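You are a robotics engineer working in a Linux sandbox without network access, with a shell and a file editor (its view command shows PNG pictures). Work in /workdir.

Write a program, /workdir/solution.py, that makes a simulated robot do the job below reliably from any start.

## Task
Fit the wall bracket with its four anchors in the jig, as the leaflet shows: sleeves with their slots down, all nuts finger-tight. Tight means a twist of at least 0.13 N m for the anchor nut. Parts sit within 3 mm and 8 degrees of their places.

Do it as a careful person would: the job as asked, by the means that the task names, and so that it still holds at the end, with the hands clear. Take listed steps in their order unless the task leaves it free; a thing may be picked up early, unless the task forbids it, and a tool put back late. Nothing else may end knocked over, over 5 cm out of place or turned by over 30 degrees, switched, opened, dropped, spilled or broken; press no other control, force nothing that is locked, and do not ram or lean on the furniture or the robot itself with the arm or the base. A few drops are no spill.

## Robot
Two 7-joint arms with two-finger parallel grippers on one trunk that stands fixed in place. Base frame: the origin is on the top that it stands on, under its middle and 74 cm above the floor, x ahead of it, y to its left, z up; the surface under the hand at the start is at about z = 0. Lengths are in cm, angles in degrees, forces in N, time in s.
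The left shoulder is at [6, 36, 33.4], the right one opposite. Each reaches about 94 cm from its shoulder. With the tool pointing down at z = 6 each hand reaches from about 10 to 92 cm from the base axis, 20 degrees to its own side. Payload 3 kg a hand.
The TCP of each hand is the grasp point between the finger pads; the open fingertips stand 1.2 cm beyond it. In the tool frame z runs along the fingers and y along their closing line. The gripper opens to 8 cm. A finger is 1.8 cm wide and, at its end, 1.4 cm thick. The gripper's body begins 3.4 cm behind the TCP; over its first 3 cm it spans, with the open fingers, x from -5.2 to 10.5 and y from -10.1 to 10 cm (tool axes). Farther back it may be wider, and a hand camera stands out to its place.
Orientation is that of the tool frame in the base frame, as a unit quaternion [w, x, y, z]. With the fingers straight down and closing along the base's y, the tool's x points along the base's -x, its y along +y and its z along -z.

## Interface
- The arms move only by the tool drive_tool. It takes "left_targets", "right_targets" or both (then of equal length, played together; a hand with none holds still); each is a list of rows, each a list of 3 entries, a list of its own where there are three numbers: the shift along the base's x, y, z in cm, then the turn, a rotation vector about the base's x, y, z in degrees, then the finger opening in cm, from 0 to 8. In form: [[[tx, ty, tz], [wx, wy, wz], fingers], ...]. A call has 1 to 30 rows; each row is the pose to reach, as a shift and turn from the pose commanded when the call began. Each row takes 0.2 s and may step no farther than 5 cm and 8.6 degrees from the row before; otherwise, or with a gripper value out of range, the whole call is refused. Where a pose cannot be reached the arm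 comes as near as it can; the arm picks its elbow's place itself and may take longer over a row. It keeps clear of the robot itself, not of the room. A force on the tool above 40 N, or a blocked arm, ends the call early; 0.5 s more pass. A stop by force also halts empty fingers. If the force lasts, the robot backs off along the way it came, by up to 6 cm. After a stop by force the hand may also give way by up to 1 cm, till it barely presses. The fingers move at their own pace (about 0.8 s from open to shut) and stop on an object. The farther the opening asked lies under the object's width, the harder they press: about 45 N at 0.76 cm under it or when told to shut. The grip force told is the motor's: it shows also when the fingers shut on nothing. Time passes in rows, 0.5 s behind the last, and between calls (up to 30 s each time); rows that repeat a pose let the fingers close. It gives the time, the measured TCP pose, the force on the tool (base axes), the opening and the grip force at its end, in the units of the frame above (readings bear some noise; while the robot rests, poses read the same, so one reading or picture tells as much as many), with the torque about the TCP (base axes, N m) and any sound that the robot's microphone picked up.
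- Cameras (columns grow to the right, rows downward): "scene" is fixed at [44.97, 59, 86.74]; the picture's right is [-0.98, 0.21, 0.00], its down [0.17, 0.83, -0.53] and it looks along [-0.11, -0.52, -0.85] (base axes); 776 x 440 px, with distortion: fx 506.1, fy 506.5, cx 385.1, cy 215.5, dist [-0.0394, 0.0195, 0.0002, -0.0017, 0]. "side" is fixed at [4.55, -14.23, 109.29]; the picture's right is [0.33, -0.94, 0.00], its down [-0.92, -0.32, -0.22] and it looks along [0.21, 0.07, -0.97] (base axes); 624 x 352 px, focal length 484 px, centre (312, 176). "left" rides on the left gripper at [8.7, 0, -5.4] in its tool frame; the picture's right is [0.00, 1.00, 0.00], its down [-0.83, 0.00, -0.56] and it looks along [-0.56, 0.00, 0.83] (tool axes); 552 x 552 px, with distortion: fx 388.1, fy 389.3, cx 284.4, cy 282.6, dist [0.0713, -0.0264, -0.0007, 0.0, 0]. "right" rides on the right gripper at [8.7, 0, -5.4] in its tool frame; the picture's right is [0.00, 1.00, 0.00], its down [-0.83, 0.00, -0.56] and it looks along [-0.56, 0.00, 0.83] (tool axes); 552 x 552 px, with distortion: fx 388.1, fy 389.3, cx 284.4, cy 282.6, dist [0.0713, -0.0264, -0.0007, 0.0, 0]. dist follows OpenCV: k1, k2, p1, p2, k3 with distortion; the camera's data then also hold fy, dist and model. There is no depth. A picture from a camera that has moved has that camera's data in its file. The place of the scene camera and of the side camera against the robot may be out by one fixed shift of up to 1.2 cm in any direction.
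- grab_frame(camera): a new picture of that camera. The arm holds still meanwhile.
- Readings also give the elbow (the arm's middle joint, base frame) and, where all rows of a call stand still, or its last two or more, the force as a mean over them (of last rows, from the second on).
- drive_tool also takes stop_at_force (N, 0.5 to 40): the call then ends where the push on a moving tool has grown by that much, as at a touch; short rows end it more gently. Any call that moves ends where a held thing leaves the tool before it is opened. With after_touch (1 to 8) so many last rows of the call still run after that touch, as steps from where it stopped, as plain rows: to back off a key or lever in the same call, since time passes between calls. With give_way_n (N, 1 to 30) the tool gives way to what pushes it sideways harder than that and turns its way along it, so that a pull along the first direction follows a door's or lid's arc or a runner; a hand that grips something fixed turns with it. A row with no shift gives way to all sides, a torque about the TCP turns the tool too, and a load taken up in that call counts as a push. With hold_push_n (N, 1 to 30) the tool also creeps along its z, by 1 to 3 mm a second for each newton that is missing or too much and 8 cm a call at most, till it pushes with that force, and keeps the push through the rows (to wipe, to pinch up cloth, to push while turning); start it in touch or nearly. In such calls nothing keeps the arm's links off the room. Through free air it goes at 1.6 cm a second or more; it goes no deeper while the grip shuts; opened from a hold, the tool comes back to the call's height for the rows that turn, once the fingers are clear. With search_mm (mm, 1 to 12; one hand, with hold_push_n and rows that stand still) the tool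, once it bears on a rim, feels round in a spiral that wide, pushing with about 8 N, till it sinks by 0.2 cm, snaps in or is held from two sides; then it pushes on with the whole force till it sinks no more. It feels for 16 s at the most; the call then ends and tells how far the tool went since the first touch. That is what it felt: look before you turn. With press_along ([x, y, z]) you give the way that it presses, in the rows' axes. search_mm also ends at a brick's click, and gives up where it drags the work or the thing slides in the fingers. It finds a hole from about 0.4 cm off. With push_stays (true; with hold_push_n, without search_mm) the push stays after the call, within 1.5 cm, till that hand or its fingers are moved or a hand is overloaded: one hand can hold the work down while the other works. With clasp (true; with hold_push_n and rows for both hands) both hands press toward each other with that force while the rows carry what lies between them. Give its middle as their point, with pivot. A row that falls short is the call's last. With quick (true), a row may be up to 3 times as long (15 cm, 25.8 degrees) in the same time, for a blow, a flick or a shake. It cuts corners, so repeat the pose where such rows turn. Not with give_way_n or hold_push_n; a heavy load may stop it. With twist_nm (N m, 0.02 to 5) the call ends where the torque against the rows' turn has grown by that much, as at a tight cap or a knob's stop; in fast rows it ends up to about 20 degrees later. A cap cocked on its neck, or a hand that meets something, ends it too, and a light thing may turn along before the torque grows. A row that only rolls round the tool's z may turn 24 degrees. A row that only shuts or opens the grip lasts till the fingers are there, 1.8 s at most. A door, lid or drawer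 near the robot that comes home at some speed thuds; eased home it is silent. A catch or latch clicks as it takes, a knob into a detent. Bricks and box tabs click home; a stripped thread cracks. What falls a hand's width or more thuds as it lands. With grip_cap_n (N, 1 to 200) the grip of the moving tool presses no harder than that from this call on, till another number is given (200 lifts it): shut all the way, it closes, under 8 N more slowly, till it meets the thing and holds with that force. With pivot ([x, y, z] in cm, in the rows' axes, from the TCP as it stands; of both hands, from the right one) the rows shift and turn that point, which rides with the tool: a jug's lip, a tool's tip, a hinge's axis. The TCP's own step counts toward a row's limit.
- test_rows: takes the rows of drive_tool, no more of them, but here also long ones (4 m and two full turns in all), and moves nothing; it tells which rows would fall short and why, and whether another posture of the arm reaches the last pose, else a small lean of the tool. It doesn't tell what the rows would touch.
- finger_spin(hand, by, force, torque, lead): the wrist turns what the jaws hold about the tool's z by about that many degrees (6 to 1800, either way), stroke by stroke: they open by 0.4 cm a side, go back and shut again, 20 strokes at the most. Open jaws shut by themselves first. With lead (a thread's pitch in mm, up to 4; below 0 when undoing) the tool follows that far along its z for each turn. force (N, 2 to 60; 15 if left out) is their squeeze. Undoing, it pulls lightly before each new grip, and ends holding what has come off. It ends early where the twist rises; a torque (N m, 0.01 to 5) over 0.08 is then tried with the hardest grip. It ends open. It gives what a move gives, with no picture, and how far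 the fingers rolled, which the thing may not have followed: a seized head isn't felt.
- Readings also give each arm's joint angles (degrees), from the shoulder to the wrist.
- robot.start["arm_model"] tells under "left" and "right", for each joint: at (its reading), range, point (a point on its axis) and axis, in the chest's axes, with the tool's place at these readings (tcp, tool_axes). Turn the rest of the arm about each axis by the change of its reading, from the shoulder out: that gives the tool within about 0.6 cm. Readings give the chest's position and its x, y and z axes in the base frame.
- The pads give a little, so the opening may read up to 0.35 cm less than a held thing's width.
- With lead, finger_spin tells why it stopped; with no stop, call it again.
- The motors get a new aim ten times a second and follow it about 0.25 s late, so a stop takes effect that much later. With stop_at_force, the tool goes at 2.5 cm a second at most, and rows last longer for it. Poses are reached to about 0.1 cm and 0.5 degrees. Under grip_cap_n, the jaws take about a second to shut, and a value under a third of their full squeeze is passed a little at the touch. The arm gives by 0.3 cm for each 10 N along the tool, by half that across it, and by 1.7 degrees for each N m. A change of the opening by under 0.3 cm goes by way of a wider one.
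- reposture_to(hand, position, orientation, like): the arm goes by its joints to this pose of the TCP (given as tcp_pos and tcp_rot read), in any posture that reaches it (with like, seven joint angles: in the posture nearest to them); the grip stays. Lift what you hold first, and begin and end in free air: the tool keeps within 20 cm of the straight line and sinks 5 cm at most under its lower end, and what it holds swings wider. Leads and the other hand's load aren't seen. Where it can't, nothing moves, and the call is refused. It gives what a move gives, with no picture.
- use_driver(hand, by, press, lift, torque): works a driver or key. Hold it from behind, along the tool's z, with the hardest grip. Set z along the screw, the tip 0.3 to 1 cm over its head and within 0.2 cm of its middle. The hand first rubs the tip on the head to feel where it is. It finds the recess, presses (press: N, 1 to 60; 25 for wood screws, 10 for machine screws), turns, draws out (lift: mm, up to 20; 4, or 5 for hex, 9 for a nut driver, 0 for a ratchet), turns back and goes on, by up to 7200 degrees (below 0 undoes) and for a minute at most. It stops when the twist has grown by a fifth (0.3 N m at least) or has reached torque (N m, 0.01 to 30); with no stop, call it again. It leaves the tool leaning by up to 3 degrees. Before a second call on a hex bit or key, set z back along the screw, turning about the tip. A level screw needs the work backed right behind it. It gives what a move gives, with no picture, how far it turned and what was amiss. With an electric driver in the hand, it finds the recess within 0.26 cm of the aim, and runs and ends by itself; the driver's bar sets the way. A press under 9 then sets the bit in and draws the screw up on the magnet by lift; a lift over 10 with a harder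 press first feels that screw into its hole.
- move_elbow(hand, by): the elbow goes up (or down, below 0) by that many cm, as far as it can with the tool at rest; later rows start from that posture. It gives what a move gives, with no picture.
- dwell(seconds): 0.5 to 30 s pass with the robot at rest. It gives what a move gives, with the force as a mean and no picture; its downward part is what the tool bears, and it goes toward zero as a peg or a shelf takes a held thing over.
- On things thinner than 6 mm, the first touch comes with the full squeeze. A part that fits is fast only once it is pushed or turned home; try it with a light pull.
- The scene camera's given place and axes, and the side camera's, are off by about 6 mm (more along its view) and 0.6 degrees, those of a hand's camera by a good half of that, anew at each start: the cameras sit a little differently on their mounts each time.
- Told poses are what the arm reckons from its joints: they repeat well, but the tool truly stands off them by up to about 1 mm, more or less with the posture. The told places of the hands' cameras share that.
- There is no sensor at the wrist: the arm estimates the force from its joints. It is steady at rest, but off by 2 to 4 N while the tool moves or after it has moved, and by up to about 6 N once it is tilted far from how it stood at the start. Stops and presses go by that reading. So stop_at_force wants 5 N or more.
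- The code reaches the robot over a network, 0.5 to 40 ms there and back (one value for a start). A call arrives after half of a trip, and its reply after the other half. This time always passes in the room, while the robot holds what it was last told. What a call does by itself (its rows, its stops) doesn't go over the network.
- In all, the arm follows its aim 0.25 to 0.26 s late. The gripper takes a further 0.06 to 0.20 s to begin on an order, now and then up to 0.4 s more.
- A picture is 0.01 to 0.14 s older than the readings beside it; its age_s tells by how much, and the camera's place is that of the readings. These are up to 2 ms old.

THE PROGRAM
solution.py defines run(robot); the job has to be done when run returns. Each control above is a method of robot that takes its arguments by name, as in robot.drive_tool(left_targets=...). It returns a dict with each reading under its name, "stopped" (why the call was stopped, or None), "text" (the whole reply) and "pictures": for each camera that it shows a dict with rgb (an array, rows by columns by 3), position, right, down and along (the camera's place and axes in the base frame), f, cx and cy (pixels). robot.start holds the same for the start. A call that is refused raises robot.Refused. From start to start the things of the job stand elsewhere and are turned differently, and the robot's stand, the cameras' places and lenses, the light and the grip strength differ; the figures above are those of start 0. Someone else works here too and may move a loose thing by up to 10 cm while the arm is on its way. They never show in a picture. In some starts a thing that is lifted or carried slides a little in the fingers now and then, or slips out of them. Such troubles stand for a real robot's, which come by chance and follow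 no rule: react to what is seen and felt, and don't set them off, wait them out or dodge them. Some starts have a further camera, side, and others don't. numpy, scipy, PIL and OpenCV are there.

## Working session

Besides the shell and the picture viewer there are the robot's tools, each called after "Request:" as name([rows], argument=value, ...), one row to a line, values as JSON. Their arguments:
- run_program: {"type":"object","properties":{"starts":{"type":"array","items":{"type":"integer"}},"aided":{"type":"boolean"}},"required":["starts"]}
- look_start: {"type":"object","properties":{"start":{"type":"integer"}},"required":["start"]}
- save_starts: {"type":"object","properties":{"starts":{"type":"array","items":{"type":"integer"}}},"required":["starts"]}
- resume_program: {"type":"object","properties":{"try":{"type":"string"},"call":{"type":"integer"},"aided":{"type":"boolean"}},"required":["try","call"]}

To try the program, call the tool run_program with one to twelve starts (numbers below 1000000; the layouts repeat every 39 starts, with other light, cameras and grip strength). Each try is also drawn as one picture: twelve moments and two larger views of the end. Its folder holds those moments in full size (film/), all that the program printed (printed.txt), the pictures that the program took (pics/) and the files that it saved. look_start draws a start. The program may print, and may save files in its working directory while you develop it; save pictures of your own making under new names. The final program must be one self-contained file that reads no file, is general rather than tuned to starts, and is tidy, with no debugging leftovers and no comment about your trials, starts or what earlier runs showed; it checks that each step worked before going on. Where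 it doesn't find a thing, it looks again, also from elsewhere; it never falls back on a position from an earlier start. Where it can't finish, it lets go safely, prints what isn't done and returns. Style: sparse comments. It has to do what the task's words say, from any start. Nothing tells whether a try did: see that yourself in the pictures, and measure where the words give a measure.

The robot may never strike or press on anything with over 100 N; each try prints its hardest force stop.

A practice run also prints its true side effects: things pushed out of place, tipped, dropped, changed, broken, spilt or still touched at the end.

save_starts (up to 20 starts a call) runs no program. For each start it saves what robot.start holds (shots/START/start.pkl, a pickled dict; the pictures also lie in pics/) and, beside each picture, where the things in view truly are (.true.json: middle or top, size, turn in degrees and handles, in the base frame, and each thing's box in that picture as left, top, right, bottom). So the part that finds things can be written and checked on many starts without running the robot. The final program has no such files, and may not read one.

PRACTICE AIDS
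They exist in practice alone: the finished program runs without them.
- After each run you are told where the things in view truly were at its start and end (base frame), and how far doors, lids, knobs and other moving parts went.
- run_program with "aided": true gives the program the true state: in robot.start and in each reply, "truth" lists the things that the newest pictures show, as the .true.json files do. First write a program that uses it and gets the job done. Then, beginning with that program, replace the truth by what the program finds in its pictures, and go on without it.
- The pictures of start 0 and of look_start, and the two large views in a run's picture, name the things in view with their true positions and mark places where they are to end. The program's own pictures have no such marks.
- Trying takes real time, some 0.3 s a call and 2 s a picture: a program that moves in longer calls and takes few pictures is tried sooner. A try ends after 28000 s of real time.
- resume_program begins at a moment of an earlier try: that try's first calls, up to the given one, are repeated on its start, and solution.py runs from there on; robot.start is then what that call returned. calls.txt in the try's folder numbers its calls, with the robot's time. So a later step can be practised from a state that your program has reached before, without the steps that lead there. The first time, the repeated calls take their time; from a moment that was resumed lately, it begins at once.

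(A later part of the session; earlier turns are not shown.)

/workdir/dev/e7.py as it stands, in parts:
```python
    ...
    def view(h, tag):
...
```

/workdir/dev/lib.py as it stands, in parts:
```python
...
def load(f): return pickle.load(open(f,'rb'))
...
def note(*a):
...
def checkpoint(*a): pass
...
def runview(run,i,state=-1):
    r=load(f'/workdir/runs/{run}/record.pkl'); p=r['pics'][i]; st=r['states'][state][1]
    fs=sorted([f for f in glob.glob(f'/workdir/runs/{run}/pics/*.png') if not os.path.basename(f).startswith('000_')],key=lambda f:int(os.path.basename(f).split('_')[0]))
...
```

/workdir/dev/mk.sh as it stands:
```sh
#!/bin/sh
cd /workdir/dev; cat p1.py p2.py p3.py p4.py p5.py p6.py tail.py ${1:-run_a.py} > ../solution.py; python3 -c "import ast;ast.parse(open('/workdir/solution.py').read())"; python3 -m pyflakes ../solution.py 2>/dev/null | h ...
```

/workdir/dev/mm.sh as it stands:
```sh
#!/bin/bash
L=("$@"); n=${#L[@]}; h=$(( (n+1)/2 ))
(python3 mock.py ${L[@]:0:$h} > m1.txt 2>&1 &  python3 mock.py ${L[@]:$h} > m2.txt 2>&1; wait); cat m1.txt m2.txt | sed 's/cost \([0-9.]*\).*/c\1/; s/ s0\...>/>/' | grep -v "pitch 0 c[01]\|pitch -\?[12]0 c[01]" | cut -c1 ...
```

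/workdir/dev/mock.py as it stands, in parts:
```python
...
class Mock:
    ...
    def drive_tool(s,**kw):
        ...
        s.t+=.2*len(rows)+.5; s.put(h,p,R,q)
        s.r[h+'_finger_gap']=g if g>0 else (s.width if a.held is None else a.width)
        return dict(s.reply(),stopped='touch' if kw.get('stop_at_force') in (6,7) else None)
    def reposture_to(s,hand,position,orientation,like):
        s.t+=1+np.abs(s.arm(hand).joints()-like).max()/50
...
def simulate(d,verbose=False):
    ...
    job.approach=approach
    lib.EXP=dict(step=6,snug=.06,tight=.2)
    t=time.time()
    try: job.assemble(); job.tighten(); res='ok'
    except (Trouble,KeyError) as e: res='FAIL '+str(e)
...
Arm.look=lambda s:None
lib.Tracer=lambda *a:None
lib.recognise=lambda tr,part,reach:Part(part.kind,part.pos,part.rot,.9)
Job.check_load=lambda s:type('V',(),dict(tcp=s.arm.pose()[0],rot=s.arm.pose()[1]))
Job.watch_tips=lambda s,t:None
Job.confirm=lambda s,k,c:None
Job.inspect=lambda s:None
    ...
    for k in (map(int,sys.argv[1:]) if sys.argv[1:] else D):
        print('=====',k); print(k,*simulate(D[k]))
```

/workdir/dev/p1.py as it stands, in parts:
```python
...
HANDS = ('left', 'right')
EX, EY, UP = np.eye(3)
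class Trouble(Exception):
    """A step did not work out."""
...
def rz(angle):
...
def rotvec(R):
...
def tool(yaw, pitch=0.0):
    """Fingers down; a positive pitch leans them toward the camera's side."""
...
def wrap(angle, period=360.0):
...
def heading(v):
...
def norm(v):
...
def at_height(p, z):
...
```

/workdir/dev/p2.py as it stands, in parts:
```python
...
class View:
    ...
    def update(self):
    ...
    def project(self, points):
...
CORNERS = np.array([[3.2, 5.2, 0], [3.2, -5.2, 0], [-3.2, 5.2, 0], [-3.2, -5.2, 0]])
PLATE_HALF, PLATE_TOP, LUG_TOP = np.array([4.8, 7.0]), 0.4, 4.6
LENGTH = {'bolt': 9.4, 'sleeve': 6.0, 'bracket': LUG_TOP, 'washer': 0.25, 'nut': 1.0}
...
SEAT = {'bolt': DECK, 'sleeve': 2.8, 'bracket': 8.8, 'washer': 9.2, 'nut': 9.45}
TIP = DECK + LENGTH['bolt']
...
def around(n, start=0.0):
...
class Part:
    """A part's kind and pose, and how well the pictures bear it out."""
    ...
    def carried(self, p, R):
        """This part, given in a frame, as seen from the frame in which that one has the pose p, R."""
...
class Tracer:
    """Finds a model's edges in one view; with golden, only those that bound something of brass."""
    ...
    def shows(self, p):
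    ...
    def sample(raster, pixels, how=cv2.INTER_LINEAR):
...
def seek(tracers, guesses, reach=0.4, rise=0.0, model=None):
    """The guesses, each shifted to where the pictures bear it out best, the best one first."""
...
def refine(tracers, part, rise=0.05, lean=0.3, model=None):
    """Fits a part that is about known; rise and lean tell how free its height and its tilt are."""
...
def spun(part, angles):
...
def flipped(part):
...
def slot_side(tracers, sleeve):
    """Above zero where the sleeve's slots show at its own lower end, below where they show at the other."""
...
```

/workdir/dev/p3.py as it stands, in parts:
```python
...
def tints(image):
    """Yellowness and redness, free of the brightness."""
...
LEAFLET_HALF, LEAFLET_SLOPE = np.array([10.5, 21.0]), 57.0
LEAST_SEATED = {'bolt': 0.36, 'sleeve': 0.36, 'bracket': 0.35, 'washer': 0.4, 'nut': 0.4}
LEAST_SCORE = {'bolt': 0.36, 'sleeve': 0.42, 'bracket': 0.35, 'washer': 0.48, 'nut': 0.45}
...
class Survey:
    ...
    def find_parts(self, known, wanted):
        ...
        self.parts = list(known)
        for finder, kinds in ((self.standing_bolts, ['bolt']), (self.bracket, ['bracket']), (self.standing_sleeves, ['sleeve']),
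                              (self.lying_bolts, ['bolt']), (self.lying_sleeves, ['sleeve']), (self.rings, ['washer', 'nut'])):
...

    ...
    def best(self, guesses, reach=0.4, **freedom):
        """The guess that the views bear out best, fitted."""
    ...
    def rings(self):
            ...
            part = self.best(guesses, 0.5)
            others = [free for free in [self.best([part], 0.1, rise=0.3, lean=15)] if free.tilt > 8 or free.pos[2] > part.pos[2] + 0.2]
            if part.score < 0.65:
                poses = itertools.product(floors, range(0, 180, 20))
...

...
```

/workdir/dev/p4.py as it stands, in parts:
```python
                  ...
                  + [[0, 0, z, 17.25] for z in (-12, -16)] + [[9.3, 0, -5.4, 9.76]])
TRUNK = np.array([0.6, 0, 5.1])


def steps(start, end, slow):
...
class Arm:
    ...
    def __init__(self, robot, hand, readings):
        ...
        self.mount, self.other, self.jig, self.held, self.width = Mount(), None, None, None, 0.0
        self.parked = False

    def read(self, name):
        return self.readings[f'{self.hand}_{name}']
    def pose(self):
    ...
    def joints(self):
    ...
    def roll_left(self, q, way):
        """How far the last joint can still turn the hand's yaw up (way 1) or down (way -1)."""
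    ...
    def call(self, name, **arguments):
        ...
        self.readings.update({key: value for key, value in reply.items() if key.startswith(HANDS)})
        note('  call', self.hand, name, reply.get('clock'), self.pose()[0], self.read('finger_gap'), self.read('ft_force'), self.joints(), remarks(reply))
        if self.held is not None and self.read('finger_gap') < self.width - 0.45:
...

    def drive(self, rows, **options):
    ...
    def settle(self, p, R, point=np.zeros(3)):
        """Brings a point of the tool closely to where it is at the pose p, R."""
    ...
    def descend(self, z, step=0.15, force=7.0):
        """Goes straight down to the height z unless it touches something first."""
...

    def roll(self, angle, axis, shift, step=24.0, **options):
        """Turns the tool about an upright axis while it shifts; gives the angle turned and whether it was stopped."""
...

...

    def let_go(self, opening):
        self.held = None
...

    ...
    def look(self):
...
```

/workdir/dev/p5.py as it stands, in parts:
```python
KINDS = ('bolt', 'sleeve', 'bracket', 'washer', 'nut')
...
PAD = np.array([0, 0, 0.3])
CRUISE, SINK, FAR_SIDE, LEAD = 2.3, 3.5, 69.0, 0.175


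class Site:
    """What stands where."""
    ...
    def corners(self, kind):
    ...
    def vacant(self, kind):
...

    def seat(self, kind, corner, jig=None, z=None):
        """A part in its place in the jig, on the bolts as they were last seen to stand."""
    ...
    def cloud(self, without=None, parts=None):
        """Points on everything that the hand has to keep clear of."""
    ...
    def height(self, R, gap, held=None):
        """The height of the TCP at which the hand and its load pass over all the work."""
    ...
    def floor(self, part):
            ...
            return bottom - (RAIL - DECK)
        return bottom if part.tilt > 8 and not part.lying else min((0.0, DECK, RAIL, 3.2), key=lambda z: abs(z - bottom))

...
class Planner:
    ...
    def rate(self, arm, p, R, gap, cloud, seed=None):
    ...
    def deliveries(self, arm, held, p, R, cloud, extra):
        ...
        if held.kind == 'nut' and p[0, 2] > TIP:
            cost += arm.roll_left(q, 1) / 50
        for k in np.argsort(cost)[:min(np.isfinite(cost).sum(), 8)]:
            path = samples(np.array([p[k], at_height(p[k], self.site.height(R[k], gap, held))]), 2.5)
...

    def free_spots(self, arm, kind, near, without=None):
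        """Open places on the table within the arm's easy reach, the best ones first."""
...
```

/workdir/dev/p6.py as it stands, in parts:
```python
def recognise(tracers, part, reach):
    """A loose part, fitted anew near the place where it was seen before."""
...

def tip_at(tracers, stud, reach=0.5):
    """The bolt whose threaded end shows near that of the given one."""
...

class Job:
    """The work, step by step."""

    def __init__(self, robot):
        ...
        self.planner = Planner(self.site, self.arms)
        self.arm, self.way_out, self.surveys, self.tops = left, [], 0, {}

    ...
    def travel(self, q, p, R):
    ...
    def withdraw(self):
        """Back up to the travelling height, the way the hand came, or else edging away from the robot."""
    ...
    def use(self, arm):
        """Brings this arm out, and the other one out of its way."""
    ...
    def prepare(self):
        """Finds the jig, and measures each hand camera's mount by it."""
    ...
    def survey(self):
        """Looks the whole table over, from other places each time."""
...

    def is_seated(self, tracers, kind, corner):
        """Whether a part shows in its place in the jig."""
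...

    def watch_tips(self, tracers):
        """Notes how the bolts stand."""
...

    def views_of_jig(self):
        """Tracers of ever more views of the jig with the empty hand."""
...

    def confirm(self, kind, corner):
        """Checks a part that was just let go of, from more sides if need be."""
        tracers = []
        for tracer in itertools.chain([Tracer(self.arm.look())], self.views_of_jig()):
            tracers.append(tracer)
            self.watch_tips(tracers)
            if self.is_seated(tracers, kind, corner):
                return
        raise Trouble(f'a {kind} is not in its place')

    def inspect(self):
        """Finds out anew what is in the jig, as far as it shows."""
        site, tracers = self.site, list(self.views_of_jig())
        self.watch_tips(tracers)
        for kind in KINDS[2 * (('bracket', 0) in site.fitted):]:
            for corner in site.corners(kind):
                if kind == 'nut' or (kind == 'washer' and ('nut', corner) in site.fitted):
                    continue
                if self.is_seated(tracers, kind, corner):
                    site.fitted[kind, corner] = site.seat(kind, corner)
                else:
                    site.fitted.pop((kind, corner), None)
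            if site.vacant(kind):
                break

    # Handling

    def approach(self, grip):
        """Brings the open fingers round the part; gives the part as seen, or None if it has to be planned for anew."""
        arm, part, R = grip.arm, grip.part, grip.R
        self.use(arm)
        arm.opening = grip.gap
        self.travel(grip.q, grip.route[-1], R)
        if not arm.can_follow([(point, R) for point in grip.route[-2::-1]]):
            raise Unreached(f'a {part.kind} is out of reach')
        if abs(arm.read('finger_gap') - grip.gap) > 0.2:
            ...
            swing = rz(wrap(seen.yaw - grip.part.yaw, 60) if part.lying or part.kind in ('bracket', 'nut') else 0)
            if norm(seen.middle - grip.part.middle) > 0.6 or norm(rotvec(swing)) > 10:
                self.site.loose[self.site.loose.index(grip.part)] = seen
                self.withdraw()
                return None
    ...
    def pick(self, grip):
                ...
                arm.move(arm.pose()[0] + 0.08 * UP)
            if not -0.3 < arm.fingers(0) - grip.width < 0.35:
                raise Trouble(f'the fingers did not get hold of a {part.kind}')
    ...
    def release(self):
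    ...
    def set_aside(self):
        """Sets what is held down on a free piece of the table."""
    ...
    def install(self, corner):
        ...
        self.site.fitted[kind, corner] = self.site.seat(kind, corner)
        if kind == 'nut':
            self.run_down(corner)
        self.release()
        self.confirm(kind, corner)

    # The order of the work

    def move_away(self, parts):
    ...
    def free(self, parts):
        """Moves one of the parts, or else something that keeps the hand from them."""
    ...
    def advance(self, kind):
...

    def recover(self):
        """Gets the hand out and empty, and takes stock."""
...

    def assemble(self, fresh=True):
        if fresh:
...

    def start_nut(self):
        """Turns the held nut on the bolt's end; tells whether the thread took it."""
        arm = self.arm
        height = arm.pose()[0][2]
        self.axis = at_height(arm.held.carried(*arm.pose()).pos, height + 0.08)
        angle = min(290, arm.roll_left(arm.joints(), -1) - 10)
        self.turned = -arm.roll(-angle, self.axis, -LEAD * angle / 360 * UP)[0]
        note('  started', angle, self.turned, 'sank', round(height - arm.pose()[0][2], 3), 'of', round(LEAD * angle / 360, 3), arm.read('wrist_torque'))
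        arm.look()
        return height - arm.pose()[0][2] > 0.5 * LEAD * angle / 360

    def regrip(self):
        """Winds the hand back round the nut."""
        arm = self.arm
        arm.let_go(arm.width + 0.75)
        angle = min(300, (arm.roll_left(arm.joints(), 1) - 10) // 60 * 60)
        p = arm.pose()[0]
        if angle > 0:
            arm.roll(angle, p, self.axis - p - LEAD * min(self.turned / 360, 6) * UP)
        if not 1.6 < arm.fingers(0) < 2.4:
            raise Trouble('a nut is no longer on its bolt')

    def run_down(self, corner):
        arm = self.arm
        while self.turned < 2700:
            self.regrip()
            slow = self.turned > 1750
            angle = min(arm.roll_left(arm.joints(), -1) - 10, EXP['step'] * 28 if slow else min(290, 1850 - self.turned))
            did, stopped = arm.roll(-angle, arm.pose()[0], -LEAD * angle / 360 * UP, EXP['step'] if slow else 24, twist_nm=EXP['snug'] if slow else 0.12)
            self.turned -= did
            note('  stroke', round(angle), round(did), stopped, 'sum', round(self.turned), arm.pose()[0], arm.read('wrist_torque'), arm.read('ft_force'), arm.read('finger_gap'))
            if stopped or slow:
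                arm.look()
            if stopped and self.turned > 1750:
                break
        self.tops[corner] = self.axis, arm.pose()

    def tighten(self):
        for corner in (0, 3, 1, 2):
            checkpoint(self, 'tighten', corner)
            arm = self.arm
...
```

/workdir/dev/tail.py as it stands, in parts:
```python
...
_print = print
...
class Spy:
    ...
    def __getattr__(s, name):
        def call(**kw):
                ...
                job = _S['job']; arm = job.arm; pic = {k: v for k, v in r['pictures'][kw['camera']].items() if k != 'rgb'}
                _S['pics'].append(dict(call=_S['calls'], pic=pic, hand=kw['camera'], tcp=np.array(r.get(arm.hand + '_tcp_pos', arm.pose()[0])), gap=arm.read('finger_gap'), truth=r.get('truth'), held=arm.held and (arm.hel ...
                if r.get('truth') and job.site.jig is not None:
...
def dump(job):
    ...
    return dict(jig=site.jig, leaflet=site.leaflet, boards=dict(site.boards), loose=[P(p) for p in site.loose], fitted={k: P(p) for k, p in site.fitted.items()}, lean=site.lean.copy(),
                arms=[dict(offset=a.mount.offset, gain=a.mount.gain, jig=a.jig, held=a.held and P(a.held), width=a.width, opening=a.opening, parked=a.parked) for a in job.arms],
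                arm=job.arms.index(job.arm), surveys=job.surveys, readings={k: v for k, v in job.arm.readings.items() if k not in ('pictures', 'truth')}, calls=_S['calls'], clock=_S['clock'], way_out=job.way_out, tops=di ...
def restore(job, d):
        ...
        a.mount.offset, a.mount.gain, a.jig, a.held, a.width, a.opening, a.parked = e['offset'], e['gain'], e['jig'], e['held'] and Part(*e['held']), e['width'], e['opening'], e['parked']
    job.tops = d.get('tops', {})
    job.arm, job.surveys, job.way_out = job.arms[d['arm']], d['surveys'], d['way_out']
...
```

```bash
cd /workdir/dev; sed -i "s/row.append(.*/row.append('%d\/%d\/%d'%(a.body_room(P,R).min(),ok.sum(),q[ok,3].max() if ok.any() else 0))/" t_roll.py; python3 t_roll.py; python3 -c "
from lib import *
m=load('/workdir/shots/39/start.pkl')['arm_model']; print(m['left']['range'],m['right']['range'])"
```

```text
0 [32. -2.  0.] 21/24/149 21/24/133 14/24/156 15/24/139 | 21/24/139 21/24/154 14/24/146 15/24/162
1 [32.  8.  0.] 18/24/161 21/24/148 13/24/169 15/24/155 | 17/24/122 21/24/140 12/24/129 15/24/147
2 [32. -2.  0.] 21/24/149 21/24/133 15/24/156 15/24/139 | 21/24/139 21/24/154 15/24/146 15/24/162
3 [32. 18.  0.] 12/24/170 18/24/161 7/0/0 13/24/169 | 12/24/101 17/24/123 6/24/108 12/24/129
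4 [32. 18.  0.] 12/24/170 18/24/161 6/0/0 13/24/169 | 12/24/101 17/24/123 6/24/108 12/24/129
5 [32. 18. -0.] 12/24/170 18/24/160 7/0/0 13/24/169 | 12/24/101 17/24/123 6/24/108 12/24/129
6 [32.  8.  0.] 18/24/161 21/24/148 13/24/169 15/24/155 | 17/24/122 21/24/140 12/24/129 15/24/147
7 [27.  3.  0.] 17/24/162 16/24/146 11/24/168 10/24/152 | 17/24/136 16/24/153 11/24/142 10/23/159
8 [32. 18. -0.] 12/24/170 18/24/161 7/0/0 13/24/169 | 12/24/101 17/24/123 6/24/108 12/24/129
9 [32.  8. -0.] 17/24/161 21/24/148 13/24/170 15/24/155 | 17/24/122 21/24/140 12/24/128 15/24/147
10 [32.  8.  0.] 18/24/161 21/24/148 13/24/169 15/24/155 | 17/24/122 21/24/140 12/24/129 15/24/147
11 [32. 18. -0.] 12/24/170 18/24/161 6/0/0 13/24/169 | 12/24/101 17/24/123 6/24/108 12/24/129
12 [27. -7.  0.] 16/24/147 14/24/129 10/24/152 10/24/134 | 16/24/152 14/24/166 10/24/158 10/2/171
13 [32.  8. -0.] 18/24/161 21/24/148 13/24/169 15/24/155 | 17/24/122 21/24/140 12/24/128 15/24/147
14 [32. 18. -0.] 12/24/170 18/24/161 7/0/0 13/24/169 | 12/24/101 17/24/123 6/24/108 12/24/129
15 [32. 18. -0.] 12/24/170 18/24/161 7/0/0 13/24/169 | 12/24/101 17/24/123 6/24/108 12/24/129
16 [32. 18. -0.] 12/24/170 18/24/161 7/0/0 13/24/169 | 12/24/101 17/24/123 6/24/108 12/24/129
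19 [ 32. -12.  -0.] 21/24/133 14/24/114 15/24/140 9/24/121 | 21/24/153 15/24/165 15/24/161 10/2/171
20 [32.  8.  0.] 17/24/161 21/24/148 13/24/170 15/24/155 | 17/24/122 21/24/140 12/24/129 15/24/147
32 [32.  8. -0.] 18/24/161 21/24/148 13/24/169 15/24/155 | 17/24/122 21/24/140 12/24/128 15/24/147
33 [ 32. -12.  -0.] 21/24/133 14/24/114 15/24/140 9/24/121 | 21/24/153 15/24/165 15/24/161 10/2/171
36 [ 32. -12.  -0.] 21/24/133 14/24/114 15/24/140 9/24/121 | 21/24/154 15/24/165 15/24/161 10/2/171
37 [32. -2. -0.] 21/24/149 21/24/133 15/24/156 15/24/139 | 21/24/139 21/24/154 15/24/146 15/24/162
[[-164.0, 164.0], [-99.0, 99.0], [-164.0, 164.0], [6.0, 174.0], [-164.0, 164.0], [-33.0, 179.0], [-209.0, 119.0]] [[-164.0, 164.0], [-99.0, 99.0], [-164.0, 164.0], [6.0, 174.0], [-164.0, 164.0], [-33.0, 179.0], [-209.0, 119.0]]
```

```bash
cd /workdir/dev && python3 - <<'E'
s=open('p4.py').read()
s=s.replace("""        self.parked = False

    def read""","""        self.parked, self.cap = False, FULL_GRIP

    def read""")
s=s.replace("""TRUNK = np.array([0.6, 0, 5.1])
""","""TRUNK = np.array([0.6, 0, 5.1])
FULL_GRIP = 200
""")
a=s.index("    def roll(self"); b=s.index("    def let_go")
s=s[:a]+'''    def roll(self, angle, axis, shift=np.zeros(3), step=24.0):
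        """Turns the tool about an upright axis while it shifts; tells whether it got to the end without a stop."""
        lever = self.pose()[0] - axis
        shares = np.linspace(0, 1, max(1, int(np.ceil(abs(angle) / step))) + 1)[1:]
        rows = [(rz(angle * k) @ lever - lever + shift * k, angle * k * UP) for k in shares]
        return not self.drive(rows + rows[-1:], quick=True)['stopped']

    def fingers(self, opening, **options):
        self.opening = float(np.clip(opening, 0, 8))
        self.drive([(np.zeros(3), np.zeros(3))], **options)
        return self.read('finger_gap')

    def shut(self, force=FULL_GRIP):
        options, self.cap = {} if force == self.cap else {'grip_cap_n': force}, force
        return self.fingers(0, **options)

'''+s[b:]
open('p4.py','w').write(s)

s=open('p5.py').read()
s=s.replace("""            cost += arm.roll_left(q, 1) / 50
""","""            cost += arm.roll_left(q, 1) / 50 + np.where(q[:, 3] > 168, np.inf, 0)
""")
s=s.replace("""        return bottom if part.tilt > 8 and not part.lying else""","""        return max(bottom, 0) if part.tilt > 8 and not part.lying else""")
s=s.replace("""    def free_spots(self""","""    def nut_grip(self, nut):
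        \"\"\"The arm, posture and pose in which to take a nut on its bolt, with room to turn it.\"\"\"
        R = np.array([tool(nut.yaw + 30 + a) for a in range(0, 360, 60)])
        p, options = np.tile(nut.pos + NUT_HOLD * UP, (6, 1)), []
        for arm in self.arms:
            q, cost = self.rate(arm, p, R, NUT_GAP, self.site.cloud())
            cost += 2 * arm.parked + 5 * (arm.roll_left(q, -1) < 120) + 5 * (q[:, 3] > 168) + np.abs(q - arm.joints()).max(1) / 200
            options += [(cost[k], arm, q[k], p[k], R[k]) for k in np.nonzero(np.isfinite(cost))[0]]
        if not options:
            raise Trouble('no hand can get at a nut on its bolt')
        return min(options, key=lambda option: option[0])[1:]

    def free_spots(self""")
s=s.replace("""CRUISE, SINK, FAR_SIDE, LEAD = 2.3, 3.5, 69.0, 0.175
""","""CRUISE, SINK, FAR_SIDE = 2.3, 3.5, 69.0
LEAD, NUT_HOLD, NUT_GAP, PRIED = 0.175, 1.42, 2.7, 1.95
# A nut's corners pry the fingers apart at about 0.009 N m for each newton of the squeeze.
SPIN_GRIP, TIGHTENING_GRIPS = 5, (14, 32)
""")
open('p5.py','w').write(s)

s=open('p3.py').read()
s=s.replace("""            others = [free for free in [self.best([part], 0.1, rise=0.3, lean=15)] if free.tilt > 8 or free.pos[2] > part.pos[2] + 0.2]
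""","""            free = self.best([part], 0.1, rise=0.3, lean=15)
            others = [free] if free.pos[2] > part.pos[2] + (0.05 if free.tilt > 8 else 0.2) else []
""")
open('p3.py','w').write(s)

s=open('p6.py').read()
a=s.index("    def assemble(self")
s=s[:a]+'''    def next_step(self):
        """Does the next piece of the work; tells whether there was any."""
        for kind in KINDS:
            if self.site.vacant(kind):
                self.advance(kind)
                return True
        for force, corner in itertools.product(TIGHTENING_GRIPS, CROSSWISE):
            if self.tightened.get(corner, 0) < force:
                self.tighten(corner, force)
                return True
        self.inspect()
        return bool(self.undone())

    def assemble(self, step=None):
        troubles, step = 0, step or self.survey
        for _ in range(120):
            try:
                if step() is False:
                    return
                step = self.next_step
            except (Trouble, self.arm.robot.Refused) as trouble:
                troubles, step = troubles + 1, self.recover
                if troubles > 14:
                    raise
                print('Trying again:', trouble)
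        raise Trouble('the work makes no headway')

    def undone(self):
        missing = [f'{len(self.site.vacant(kind))} x {kind} not fitted' for kind in KINDS if self.site.vacant(kind)]
        slack = sum(self.tightened.get(corner, 0) < TIGHTENING_GRIPS[-1] for corner in range(4))
        return missing + [f'{slack} x nut not tightened'] * (slack > 0)

    def leave(self):
        """Empties the hand and takes it clear of the work."""
        for step in (self.empty_hand, self.park):
            try:
                step()
            except (Trouble, self.arm.robot.Refused) as trouble:
                print('While clearing the hands:', trouble)
'''
nuts='''    # Nuts

    def start_nut(self):
        """Turns the held nut on the bolt's end; tells whether the thread took it."""
        arm = self.arm
        p, angle = arm.pose()[0], min(290, arm.roll_left(arm.joints(), -1) - 15)
        arm.roll(-angle, arm.held.carried(*arm.pose()).pos, -LEAD * angle / 360 * UP)
        note('  started', angle, 'sank', round(p[2] - arm.pose()[0][2], 3), 'of', round(LEAD * angle / 360, 3))
        return p[2] - arm.pose()[0][2] > 0.5 * LEAD * angle / 360

    def squeeze_nut(self, force):
        if not 1.7 < self.arm.shut(force) < 2.3:
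            raise Trouble('a nut is no longer on its bolt')

    def run_down(self, foot):
        """Spins the nut whose foot is at this place down, with so light a grip that the fingers ride over it in the end."""
        arm, lowest_start, force = self.arm, SEAT['nut'] + self.arm.jig[2] + 0.1, SPIN_GRIP
        for _ in range(16):
            arm.let_go(NUT_GAP)
            p, back = arm.pose()[0], np.clip((arm.roll_left(arm.joints(), 1) - 15) // 60 * 60, 0, 300)
            arm.roll(back, p, at_height(foot, max(foot[2], lowest_start) + NUT_HOLD) - p)
            self.squeeze_nut(force)
            # The stroke ends with the fingers on the corners of a nut that stands still.
            angle = np.clip((arm.roll_left(arm.joints(), -1) - 45) // 60 * 60 + 30, 30, 270)
            sink = LEAD * angle / 360 * UP
            followed = arm.roll(-angle, arm.pose()[0], -sink) and arm.read('finger_gap') < PRIED
            note('  stroke', back, angle, followed, foot, arm.read('finger_gap'), arm.read('grasp_force'), arm.read('ft_force'))
            if followed:
                foot = foot - sink
            elif foot[2] < lowest_start + 0.4:
                return
            else:
                force = TIGHTENING_GRIPS[0]
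        raise Trouble('a nut does not come down')

    def tighten(self, corner, force):
        """Turns a nut on until its corners pry the fingers apart against this squeeze."""
        checkpoint(self, 'tighten', corner, force)
        nut = self.site.fitted['nut', corner]
        for near in (False, True):
            arm, q, p, R = self.planner.nut_grip(nut)
            self.use(arm)
            arm.opening = NUT_GAP
            self.travel(q, at_height(p, self.site.height(R, NUT_GAP)), R)
            if not near:
                nut = self.confirm('nut', corner)
        arm.settle(p + 1.3 * UP, R)
        if not arm.descend(p[2], 0.3) and arm.pose()[0][2] > p[2] + 0.3:
            raise Trouble('the fingers met something on the way to a nut')
        self.squeeze_nut(force)
        for k in range(8):
            arm.roll(-12, arm.pose()[0], step=4)
            note('  tight', corner, force, k, arm.read('finger_gap'), arm.read('grasp_force'), arm.read('wrist_torque'))
            if arm.read('finger_gap') > PRIED:
                self.tightened[corner] = force
                break
        else:
            self.run_down(nut.pos)
        arm.let_go(NUT_GAP)
        self.withdraw()

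'''
s=s.replace("    # The order of the work\n",nuts+"    # The order of the work\n")
s=s.replace("""        self.arm, self.way_out, self.surveys, self.tops = left, [], 0, {}""","""        self.arm, self.way_out, self.surveys, self.tightened = left, [], 0, {}""")
s=s.replace("arm.fingers(0) - grip.width","arm.shut() - grip.width")
s=s.replace("""        if kind == 'nut':
            self.run_down(corner)
        self.release()""","""        if kind == 'nut':
            self.run_down(at_height(arm.held.carried(*arm.pose()).pos, TIP + arm.jig[2] - 0.2))
        self.release()""")
a=s.index("    def recover(self"); b=s.index("    def next_step")
s=s[:a]+'''    def empty_hand(self):
        arm = self.arm
        if arm.held is None and arm.opening < 0.5:
            arm.fingers(max(arm.read('finger_gap'), arm.width) + 1.0)
        if self.surveys:
            self.withdraw()
        if arm.held is not None:
            self.set_aside()

    def recover(self):
        """Gets the hand out and empty, and takes stock."""
        self.empty_hand()
        if self.site.fitted:
            self.inspect()
        self.survey()

'''+s[b:]
open('p6.py','w').write(s)
E
cat > t_col.py <<'E'
from lib import *
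import lib
def yellow(tr,seat):
    eye=tr.view.pos-seat.pos
    pts=(0.8*around(24,heading(eye)-15)[:3])[:,None]+np.linspace(1.5,5.3,12)[:,None]*UP+seat.pos
    px=tr.view.project(pts); free=tr.sample(tr.free,px,cv2.INTER_NEAREST)>0
    if free.sum()<12: return np.nan
    return np.median(tints(tr.sample(tr.smooth,px))[0][free])
for run in sys.argv[1:]:
    r=load(f'/workdir/runs/{run}/record.pkl'); rows={0:[],1:[]}
    for i,p in enumerate(r['pics']):
        if not any(b in p['by'] for b in ('confirm','inspect','views_of_jig')): continue
        si=min([k for k,(t,d) in enumerate(r['states']) if d['calls']>=p['call']]); d=r['states'][si][1]
        if ('bracket',0) in d['fitted']: continue
        v=runview(run,i,si); tr=Tracer(v); site=Site(); site.jig=d['arms'][HANDS.index(p['hand'])]['jig']; site.lean=d['lean']
        for c in range(4):
            if ('bolt',c) in d['fitted'] and tr.shows(site.seat('sleeve',c).top):
                seat=site.seat('sleeve',c); part=refine([tr],seek([tr],[seat],.25)[0],.1,.5)
                rows[('sleeve',c) in d['fitted']].append('%.2f/%.2f/%d'%(yellow(tr,seat),part.score,norm((v.pos-seat.top)[:2])))
    print(run); print(' absent',*rows[0]); print(' present',*rows[1])
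E
python3 t_col.py 016_start216 016_start217 016_start212 012_start195
```

```text
016_start216
 absent 0.25/0.32/8 0.28/0.24/8 0.21/0.19/5 0.27/0.25/9 0.25/0.21/6 0.27/0.26/8 0.28/0.23/12
 present -0.10/0.51/8 -0.10/0.54/8 -0.11/0.50/8 -0.12/0.40/11 -0.12/0.41/8
016_start217
 absent 0.21/0.24/6 0.33/0.28/17 0.31/0.22/9 0.20/0.23/6 0.24/0.27/8 0.23/0.31/8 0.19/0.27/6 0.21/0.23/7 0.23/0.28/7 0.20/0.31/5 0.20/0.26/6 0.21/0.26/6 0.22/0.26/7 0.22/0.27/7 0.18/0.32/5 0.20/0.27/6 0.20/0.28/6 0.23/0.26/7 0.25/0.22/5 0.28/0.24/7
 present
016_start212
 absent 0.30/0.23/8 0.30/0.25/8 0.20/0.26/3 0.30/0.26/8
 present
012_start195
 absent 0.28/0.27/8 0.29/0.24/8 0.31/0.21/12 0.29/0.30/8 0.30/0.21/10 0.30/0.23/8 0.22/0.29/8 0.16/0.28/5 0.23/0.28/7 0.21/0.23/6 0.24/0.37/7 0.22/0.32/6 0.20/0.26/6 0.21/0.27/7 0.18/0.32/5 0.23/0.26/5 0.25/0.33/8 0.21/0.44/3 0.21/0.29/7 0.22/0.30/8 0.20/0.26/6 0.20/0.30/6 0.23/0.34/4 0.22/0.39/3 0.22/0.23/7 0.17/0.36/6 0.25/0.33/8 0.32/0.24/18 0.32/0.25/20 0.39/0.18/17 0.20/0.35/6 0.18/0.30/5 0.21/0.34/6 0.20/0.30/5 0.22/0.34/6 0.19/0.30/5 0.22/0.33/6 0.20/0.31/5
 present -0.12/0.53/8 -0.10/0.54/11 nan/0.52/4 -0.12/0.60/10 -0.10/0.44/8 -0.09/0.48/5 -0.10/0.51/7 -0.09/0.48/6 -0.10/0.58/8 -0.10/0.41/6 -0.11/0.45/7 -0.10/0.44/8 -0.08/0.48/5 -0.09/0.54/7 -0.09/0.42/6 -0.10/0.54/7 -0.09/0.44/6 -0.11/0.46/7 -0.07/0.59/4 -0.11/0.45/8 -0.09/0.48/5 -0.09/0.54/7 -0.08/0.43/6 -0.10/0.57/8 -0.10/0.46/6 -0.10/0.46/7 -0.11/0.43/8 -0.09/0.47/5 -0.09/0.51/7 -0.08/0.40/6 -0.09/0.52/7 -0.09/0.40/6 -0.11/0.46/7 -0.12/0.44/10 -0.11/0.49/7 -0.07/0.60/2
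```

```bash
cd /workdir/dev && cat > t_slot.py <<'E'
from lib import *
for run in sys.argv[1:]:
    r=load(f'/workdir/runs/{run}/record.pkl'); rows={'seated':[],'standing':[],'lying':[]}
    for i,p in enumerate(r['pics']):
        si=min([k for k,(t,d) in enumerate(r['states']) if d['calls']>=p['call']]); d=r['states'][si][1]
        if 'approach' in p['by']:
            d=r['states'][si-1][1]; v=runview(run,i,si); tr=Tracer(v)
            for q in d['loose']:
                part=Part(*q)
                if part.kind=='sleeve' and tr.shows(part.middle) and norm((part.middle-v.tcp)[:2])<8:
                    part=recognise([tr],part,.5); rows['lying' if part.lying else 'standing'].append('%.2f/%d'%(slot_side([tr],part),v.tcp[2]))
        if not any(b in p['by'] for b in ('confirm','inspect','views_of_jig')) or ('bracket',0) in d['fitted']: continue
        v=runview(run,i,si); tr=Tracer(v); site=Site(); site.jig=d['arms'][HANDS.index(p['hand'])]['jig']; site.lean=d['lean']
        for c in range(4):
            if ('sleeve',c) in d['fitted'] and tr.shows(site.seat('sleeve',c).top):
                seat=site.seat('sleeve',c); part=refine([tr],seek([tr],[seat],.25)[0],.1,.5)
                rows['seated'].append('%.2f'%slot_side([tr],part))
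    print(run)
    for k in rows: print(' ',k,*rows[k])
E
python3 t_slot.py 016_start216 012_start195 $(cd ../runs; ls -d 014_*) 2>&1 | grep -v "^  [a-z]*$" | cut -c1-400
```

```text
016_start216
  seated 0.71 0.65 0.97 0.40 0.78
  standing 0.02/18 0.25/9 0.20/18 0.16/9 0.41/18 0.53/8 0.49/18 0.85/8 0.52/18 1.00/8 0.44/18 0.79/8
012_start195
  seated 0.45 0.00 0.00 0.88 0.45 0.00 0.13 0.04 0.30 0.38 0.28 0.26 0.00 -0.02 0.16 0.18 0.39 0.30 0.00 0.40 0.00 0.04 0.14 0.30 0.00 0.13 0.32 0.00 0.07 0.00 0.44 0.40 0.31 0.61 0.44 0.00
  standing 0.55/18 0.53/8 0.37/18 0.60/8 0.41/18 0.76/8 0.51/18 0.83/8 0.35/18 0.62/8 0.00/18 0.00/8
  lying 0.75/18 1.38/8 0.37/14 0.10/4 0.60/14 0.75/4
014_start196
  standing 0.21/18 -0.02/9
014_start197
  standing 0.22/18 0.26/9 0.77/14 0.15/6 0.00/6
014_start200
014_start201
014_start202
  standing 0.00/21 0.80/13
014_start203
014_start204
  standing 0.26/18 -0.01/18 0.00/9 0.07/9
014_start206
  standing 0.33/18 0.69/9 0.00/17 0.00/8
014_start207
  standing 0.00/21 0.53/13
014_start208
014_start210
014_start211
```

```bash
cd /workdir/dev && python3 - <<'E'
s=open('p6.py').read()
a=s.index("    def is_seated(self"); b=s.index("    def watch_tips")
s=s[:a]+'''    def seated(self, tracers, kind, corner, allowance=0.0):
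        """The part as it shows in its place in the jig, or None."""
        seat = self.site.seat(kind, corner, self.arm.jig)
        tracers = [tracer for tracer in tracers if tracer.shows(seat.top)]
        if not tracers or (kind == 'sleeve' and shows_brass(tracers, seat)):
            return None
        guesses = spun(seat, range(0, 60, 10) if kind == 'nut' else (-2, 0, 2) if kind == 'bracket' else (0,))
        guesses += [guess.carried(rise * UP, np.eye(3)) for guess in guesses for rise in (0.5, 1.0) if kind == 'nut']
        part = refine(tracers, seek(tracers, guesses, 0.25)[0], 0.1, 0.5)
        note('  seated?', kind, corner, part.middle - seat.middle, round(part.score, 2), round(part.tilt, 1), round(wrap(part.yaw - seat.yaw, 60), 1))
        off = norm((part.middle - seat.middle) * [1, 1, kind != 'nut'])
        return part if part.score > LEAST_SEATED[kind] - allowance and off < 0.4 + 4 * allowance else None

'''+s[b:]
a=s.index("    def confirm(self"); b=s.index("    # Handling")
s=s[:a]+'''    def confirm(self, kind, corner):
        """The part as it shows in its place, from where the hand is or else from more sides."""
        tracers = []
        for tracer in itertools.chain([Tracer(self.arm.look())], self.views_of_jig()):
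            tracers.append(tracer)
            self.watch_tips(tracers)
            part = self.seated(tracers, kind, corner)
            if part:
                self.site.fitted[kind, corner] = part if kind == 'nut' else self.site.seat(kind, corner)
                return part
        raise Trouble(f'a {kind} is not in its place')

    def inspect(self):
        """Finds out anew what is in the jig, as far as it shows."""
        site, tracers = self.site, list(self.views_of_jig())
        if not tracers:
            raise Trouble('the jig cannot be looked at')
        self.watch_tips(tracers)
        covered = ('bracket', 0) in site.fitted and self.seated(tracers, 'bracket', 0, 0.07)
        for kind in KINDS[2 * bool(covered):]:
            for corner in site.corners(kind):
                if (kind, corner) in site.fitted and ({'bolt': 'sleeve', 'washer': 'nut'}.get(kind), corner) in site.fitted:
                    continue
                part = self.seated(tracers, kind, corner, 0.05 if (kind, corner) in site.fitted else 0)
                site.fitted.pop((kind, corner), None)
                if part:
                    site.fitted[kind, corner] = part if kind == 'nut' else site.seat(kind, corner)
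                if kind == 'nut' and (not part or part.pos[2] > site.seat(kind, corner).pos[2] + 0.3):
                    self.tightened.pop(corner, None)
            if site.vacant(kind):
                for key in [key for key in site.fitted if KINDS.index(key[0]) > max(KINDS.index(kind), 1) and kind != 'washer']:
                    del site.fitted[key]
                break

'''+s[b:]
s=s.replace('''def tip_at(tracers''','''def shows_brass(tracers, sleeve):
    """Whether the bare bolt shows where the sleeve's flank should be."""
    tones = []
    for tracer in tracers:
        flank = 0.8 * around(24, heading(tracer.view.pos - sleeve.pos) - 15)[:3, None] + np.outer(np.linspace(1.5, 5.3, 12), UP)
        pixels = tracer.view.project(flank + sleeve.pos)
        tones += list(tints(tracer.sample(tracer.smooth, pixels))[0][tracer.sample(tracer.free, pixels, cv2.INTER_NEAREST) > 0])
    return len(tones) < 12 or np.median(tones) > 0.04


def tip_at(tracers''')
s=s.replace("""            if norm(seen.middle - grip.part.middle) > 0.6 or norm(rotvec(swing)) > 10:
                self.site.loose[self.site.loose.index(grip.part)] = seen
""","""            reverse = part.kind == 'sleeve' and slot_side(tracers, seen) < -0.25 * len(tracers)
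            if reverse and not part.lying:
                raise Trouble('a sleeve stands upside down')
            if reverse or norm(seen.middle - grip.part.middle) > 0.6 or norm(rotvec(swing)) > 10:
                self.site.loose[self.site.loose.index(grip.part)] = flipped(seen) if reverse else seen
""")
s=s.replace("""class Job:
    \"\"\"The work, step by step.\"\"\"
""","""class Job:
    \"\"\"The work, step by step.\"\"\"
""")
open('p6.py','w').write(s)
s=open('p3.py').read()
s=s.replace("LEAST_SEATED = {'bolt': 0.36, 'sleeve': 0.36, 'bracket': 0.35, 'washer': 0.4, 'nut': 0.4}","LEAST_SEATED = {'bolt': 0.36, 'sleeve': 0.33, 'bracket': 0.35, 'washer': 0.44, 'nut': 0.48}")
open('p3.py','w').write(s)
s=open('p2.py').read()
s=s.replace("PLATE_HALF, PLATE_TOP,","CROSSWISE = (0, 3, 1, 2)\nPLATE_HALF, PLATE_TOP,",1)
open('p2.py','w').write(s)
s=open('tail.py').read()
s=s.replace("tops=dict(job.tops))","tightened=dict(job.tightened))").replace("job.tops = d.get('tops', {})","job.tightened = d.get('tightened', {})").replace("opening=a.opening, parked","cap=a.cap, opening=a.opening, parked")
s=s.replace("    job.tightened = d.get","    for a, e in zip(job.arms, d['arms']): a.cap = e.get('cap', 200)\n    job.tightened = d.get")
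s=s.replace("arm.read('finger_gap'), truth=","arm.read('finger_gap'), truth=")
open('tail.py','w').write(s)
s=open('p4.py').read()
s=s.replace("self.read('ft_force'), self.joints(), remarks(reply))","self.read('grasp_force'), self.read('ft_force'), self.joints(), remarks(reply))")
open('p4.py','w').write(s)
s=open('mock.py').read()
s=s.replace("    lib.EXP=dict(step=6,snug=.06,tight=.2)\n","").replace("job.assemble(); job.tighten(); res='ok'","job.assemble(); job.leave(); res='ok'")
s=s.replace("Job.confirm=lambda s,k,c:None","Job.confirm=lambda s,k,c:s.site.seat(k,c)")
s=s.replace("""        s.r[h+'_finger_gap']=g if g>0 else (s.width if a.held is None else a.width)
""","""        s.r[h+'_finger_gap']=g if g>0 else (s.width if a.held is None else a.width)
        if g==0 and a.cap<200: s.r[h+'_finger_gap']=2.1 if len(rows)>1 and p[2]<10.95 else 1.88
""")
open('mock.py','w').write(s)
E
cat > p7.py <<'E'


def run(robot):
    job = Job(robot)
    try:
        job.prepare()
        job.assemble()
    except Exception as error:
        print('Giving up:', error)
    job.leave()
    print('Not done: ' + '; '.join(job.undone()) if job.undone() else 'The bracket is fitted and its nuts are tight.')
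E
cat > run_a.py <<'E'
def run(robot):
    job = _S['job'] = Job(Spy(robot))
    try:
        job.prepare(); job.assemble()
    except Exception:
        note(traceback.format_exc()); _print(traceback.format_exc()[-200:])
    checkpoint(job, 'end')
    job.leave()
    print('Not done: ' + '; '.join(job.undone()) if job.undone() else 'done')
E
cat > run_r.py <<'E'
def run(robot):
    d = pickle.load(open('/workdir/runs/TRY/record.pkl', 'rb'))['states'][STATE][1]
    start = dict(d['readings']); start.update({k: v for k, v in robot.start.items() if k.startswith(HANDS)}); robot.start = start
    job = _S['job'] = Job(Spy(robot)); restore(job, d); _S['calls'] = d['calls']
    try:
        job.assemble(job.next_step)
    except Exception:
        note(traceback.format_exc()); _print(traceback.format_exc()[-300:])
    checkpoint(job, 'end')
    job.leave()
    print('Not done: ' + '; '.join(job.undone()) if job.undone() else 'done')
E
sed -i "s/print('=====',k)/print('=====',k)/" mock.py; V=1 python3 mock.py 0 | grep -v "^  call\|seen\|test" | tail -42 | cut -c1-140; sed -n '/^def simulate/,/^Arm.look/p' mock.py
```

```text
===== 0
pick left <nut [ 21.28 -20.47   1.65] y45 t0 s0.72> yaw -45 pitch 0 cost 2.86 [ 74.85  21.46  -0.   119.79  -0.    38.74  29.89]
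set aside nut [ 45.94 -11.98   1.4 ] pitch 0
pick right <bolt [20.47 22.4   5.87] y0 t0 s0.57> yaw -168 pitch 0 cost 0.97 [  76.08   16.78   -0.    114.37    0.     48.85 -115.93]
  lowered bolt 0 short -0.7 off [0. 0.]
pick right <bolt [16.82 13.07  5.85] y-0 t0 s0.65> yaw -168 pitch 0 cost 0.03 [  77.56    1.81   -0.    135.21    0.     42.98 -114.45]
  lowered bolt 1 short -0.7 off [0. 0.]
pick right <bolt [18.65 17.72  5.85] y0 t0 s0.63> yaw -192 pitch 0 cost 0.08 [ 76.73   9.23  -0.   125.24   0.    45.53 -91.27]
  lowered bolt 2 short -0.7 off [0. 0.]
pick right <bolt [14.99  8.37  5.88] y-0 t0 s0.72> yaw -204 pitch 0 cost 0.02 [ 78.54  -5.91  -0.   144.65   0.    41.26 -77.46]
  lowered bolt 3 short -0.7 off [0. 0.]
pick right <sleeve [47.29 22.59  3.01] y-0 t0 s0.62> yaw -156 pitch 0 cost 0.2 [  54.82   38.68   -0.     84.41    0.     56.91 -149.18]
def simulate(d,verbose=False):
    m=Mock(); job=m.job=Job(m); site=job.site
    site.jig,site.leaflet=d['jig'],d['leaflet']; site.boards.update(d['boards']); site.loose=[Part(*p) for p in d['loose']]
    for a in job.arms:
        a.jig=site.jig; job.arm=a; job.park()
    job.survey=lambda:None; job.surveys=1
    if not os.environ.get('R'): job.recover=getattr(Job,'stop',lambda s:(_ for _ in ()).throw(KeyError)).__get__(job)
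    ap=job.approach
    def approach(grip): m.width=grip.width; return ap(grip)
    job.approach=approach
    t=time.time()
    try: job.assemble(); job.leave(); res='ok'
    except (Trouble,KeyError) as e: res='FAIL '+str(e)
    return res,'sim %.0f calls %d swings %d cpu %.0f'%(m.t,m.n,m.R,time.time()-t)
Arm.look=lambda s:NoneTraceback (most recent call last):
  File "/workdir/dev/mock.py", line 56, in <module>
    print('=====',k); print(k,*simulate(D[k]))
                               ~~~~~~~~^^^^^^
  File "/workdir/dev/mock.py", line 40, in simulate
    try: job.assemble(); job.leave(); res='ok'
         ~~~~~~~~~~~~^^
  File "p6.py", line 564, in assemble
    if step() is False:
       ~~~~^^
  File "p6.py", line 551, in next_step
    self.advance(kind)
    ~~~~~~~~~~~~^^^^^^
  File "p6.py", line 528, in advance
    elif self.pick(grip):
         ~~~~~~~~~^^^^^^
  File "p6.py", line 309, in pick
    part = self.approach(grip)
  File "/workdir/dev/mock.py", line 37, in approach
    def approach(grip): m.width=grip.width; return ap(grip)
                                                   ~~^^^^^^
  File "p6.py", line 288, in approach
    reverse = part.kind == 'sleeve' and slot_side(tracers, seen) < -0.25 * len(tracers)
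                                        ~~~~~~~~~^^^^^^^^^^^^^^^
  File "p2.py", line 425, in slot_side
    eye = (tracer.view.pos - sleeve.pos) @ sleeve.rot
           ^^^^^^^^^^^
AttributeError: 'NoneType' object has no attribute 'view'
```

```bash
cd /workdir/dev && python3 - <<'E'
s=open('p6.py').read()
a=s.index("        covered = ('bracket', 0) in site.fitted and"); b=s.index("    # Handling")
s=s[:a]+'''        for kind in KINDS[KINDS.index(site.due() or 'nut')::-1]:
            for corner in (corner for corner in site.corners(kind) if not site.covered(kind, corner)):
                part = self.seated(tracers, kind, corner, 0.05 if site.fitted.pop((kind, corner), None) else 0)
                if part:
                    site.fit(part, corner)
                if kind == 'nut' and (not part or part.pos[2] > site.seat(kind, corner).pos[2] + 0.3):
                    self.tightened.pop(corner, None)

'''+s[b:]
s=s.replace("self.site.fitted[kind, corner] = part if kind == 'nut' else self.site.seat(kind, corner)\n                return part","self.site.fit(part, corner)\n                return part")
s=s.replace("""        for kind in KINDS:
            if self.site.vacant(kind):
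                self.advance(kind)
                return True
        for force""","""        if self.site.due():
            self.advance(self.site.due())
            return True
        for force""")
s=s.replace("""        self.inspect()
        return bool(self.undone())
""","""        self.inspect()
        return len(self.tightened) < 4
""")
s=s.replace("""        return missing + [f'{slack} x nut not tightened'] * (slack > 0)""","""        askew = not missing and norm(self.site.lean.mean(0)) > 0.3
        return missing + [f'{slack} x nut not tightened'] * (slack > 0) + ['the bracket stands askew'] * bool(askew)""")
open('p6.py','w').write(s)
s=open('p5.py').read()
s=s.replace('''    def seat(self''','''    def due(self):
        """The kind of part whose turn it is, or None when all are in."""
        return next((kind for kind in KINDS if self.vacant(kind)), None)

    def covered(self, kind, corner):
        return any(KINDS.index(k) > KINDS.index(kind) and (c == corner or 'bracket' in (k, kind)) for k, c in self.fitted)

    def fit(self, part, corner):
        self.fitted[part.kind, corner] = part if part.kind == 'nut' else self.seat(part.kind, corner)

    def seat(self''',1)
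open('p5.py','w').write(s)
s=open('mock.py').read()
s=s.replace("lib.Tracer=lambda *a:None","lib.Tracer=lambda *a:None\nlib.slot_side=lambda *a:1")
open('mock.py','w').write(s)
E
V=1 python3 mock.py 0 | grep -v "^  call\|seen\|test" | tail -24 | cut -c1-140; ./mk.sh; G="ok\|FAIL\|Error\|MOCK" ./mm.sh 1 3 7 12 19 32
```

```text
  stroke 240.0 270.0 True [28.73  3.21  9.87] 1.88 0.0 [0.0, 0.0, 0.0]
  stroke 240.0 210.0 True [28.73  3.21  9.74] 1.88 0.0 [0.0, 0.0, 0.0]
  stroke 240.0 270.0 False [28.73  3.21  9.64] 2.1 0.0 [0.0, 0.0, 0.0]
pick left <nut [20.92  0.77  0.5 ] y18 t0 s0.79> yaw -12 pitch 0 cost 1.43 [ 67.05 -10.91  -0.   158.91  -0.    31.99  55.14]
  lowered nut 3 short -0.3 off [0. 0.]
  started 286.16784264816675 sank 0.139 of 0.139
  stroke 240.0 210.0 True [28.75 -7.19 10.44] 1.88 0.0 [0.0, 0.0, 0.0]
  stroke 240.0 270.0 True [28.75 -7.19 10.34] 1.88 0.0 [0.0, 0.0, 0.0]
  stroke 240.0 210.0 True [28.75 -7.19 10.2 ] 1.88 0.0 [0.0, 0.0, 0.0]
  stroke 240.0 210.0 True [28.75 -7.19 10.1 ] 1.88 0.0 [0.0, 0.0, 0.0]
  stroke 180.0 210.0 True [28.75 -7.19 10.  ] 1.88 0.0 [0.0, 0.0, 0.0]
  stroke 240.0 210.0 True [28.75 -7.19  9.9 ] 1.88 0.0 [0.0, 0.0, 0.0]
  stroke 180.0 210.0 True [28.75 -7.19  9.8 ] 1.88 0.0 [0.0, 0.0, 0.0]
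  stroke 240.0 210.0 True [28.75 -7.19  9.69] 1.88 0.0 [0.0, 0.0, 0.0]
  stroke 180.0 210.0 False [28.75 -7.19  9.59] 2.1 0.0 [0.0, 0.0, 0.0]
  tight 0 14 0 2.1 0.0 [0.0, 0.0, 0.0]
  tight 3 14 0 2.1 0.0 [0.0, 0.0, 0.0]
  tight 1 14 0 2.1 0.0 [0.0, 0.0, 0.0]
  tight 2 14 0 2.1 0.0 [0.0, 0.0, 0.0]
  tight 0 32 0 2.1 0.0 [0.0, 0.0, 0.0]
  tight 3 32 0 2.1 0.0 [0.0, 0.0, 0.0]
  tight 1 32 0 2.1 0.0 [0.0, 0.0, 0.0]
  tight 2 32 0 2.1 0.0 [0.0, 0.0, 0.0]
0 ok sim 733 calls 470 swings 40 cpu 11
Still running in the background as job /tmp/bash_jobs.1000/25fc1f5da1b3 (pid 7371).
```

```bash
cd /workdir/dev; ps aux | grep "mock.py" | head -3; tail -n 12 m1.txt m2.txt | cut -c1-150
```

```text
agent     7411  0.0  0.0   4320  2664 ?        S    18:46   0:00 grep mock.py
==> m1.txt <==

==> m2.txt <==
pick left <bracket [ 44.57 -17.03   2.23] y89 t0 s0.56> yaw -91 pitch 0 cost 0.18 [ 53.97  29.7   -0.   102.58  -0.    47.71 -37.1 ]
pick left <washer [27.75 -9.24  2.12] y0 t0 s0.60> yaw -56 pitch 0 cost 0.88 [ 64.32   7.08  -0.   136.76  -0.    36.15   8.33]
pick left <washer [ 31.2  -23.82   2.07] y0 t0 s0.71> yaw -56 pitch 0 cost 1.04 [ 67.15  28.14  -0.   104.19  -0.    47.66  11.15]
pick left <washer [ 28.91 -14.11   2.05] y0 t0 s0.73> yaw -56 pitch 0 cost 1.02 [ 65.43  13.9   -0.   126.79  -0.    39.3    9.43]
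pick left <washer [ 30.06 -18.98   2.04] y0 t0 s0.75> yaw -48 pitch 0 cost 1.1 [ 66.36  20.84  -0.   116.04  -0.    43.11  18.37]
pick left <nut [ 35.1  -31.6    0.43] y12 t0 s0.77> yaw -18 pitch 0 cost 0.26 [66.71 43.36 -0.   77.92 -0.   58.72 48.68]
pick right <nut [20.07  7.66  0.52] y7 t0 s0.80> yaw 7 pitch 0 cost 1.26 [ 72.13   0.74   0.01 145.07   0.    34.19  65.59]
pick right <nut [ 23.78 -15.02   1.62] y48 t0 s0.70> yaw 78 pitch 0 cost 2.82 [ 31.13 -11.35  20.1  158.55   7.26  32.33 -32.96]
pick left <nut [  2.   -10.62   0.55] y39 t0 s0.77> yaw -51 pitch 30 cost 2.5 [ 91.44  13.16  -3.09 125.01  19.99  67.76  25.67]
set aside nut [ 36.11 -10.04   1.59] pitch 30
pick left <nut [ 36.04 -10.     0.5 ] y60 t0 s0.00> yaw -30 pitch 0 cost 0.14 [ 56.85  13.51  -0.   127.09  -0.    39.38  26.86]
32 ok sim 793 calls 507 swings 58 cpu 14
```

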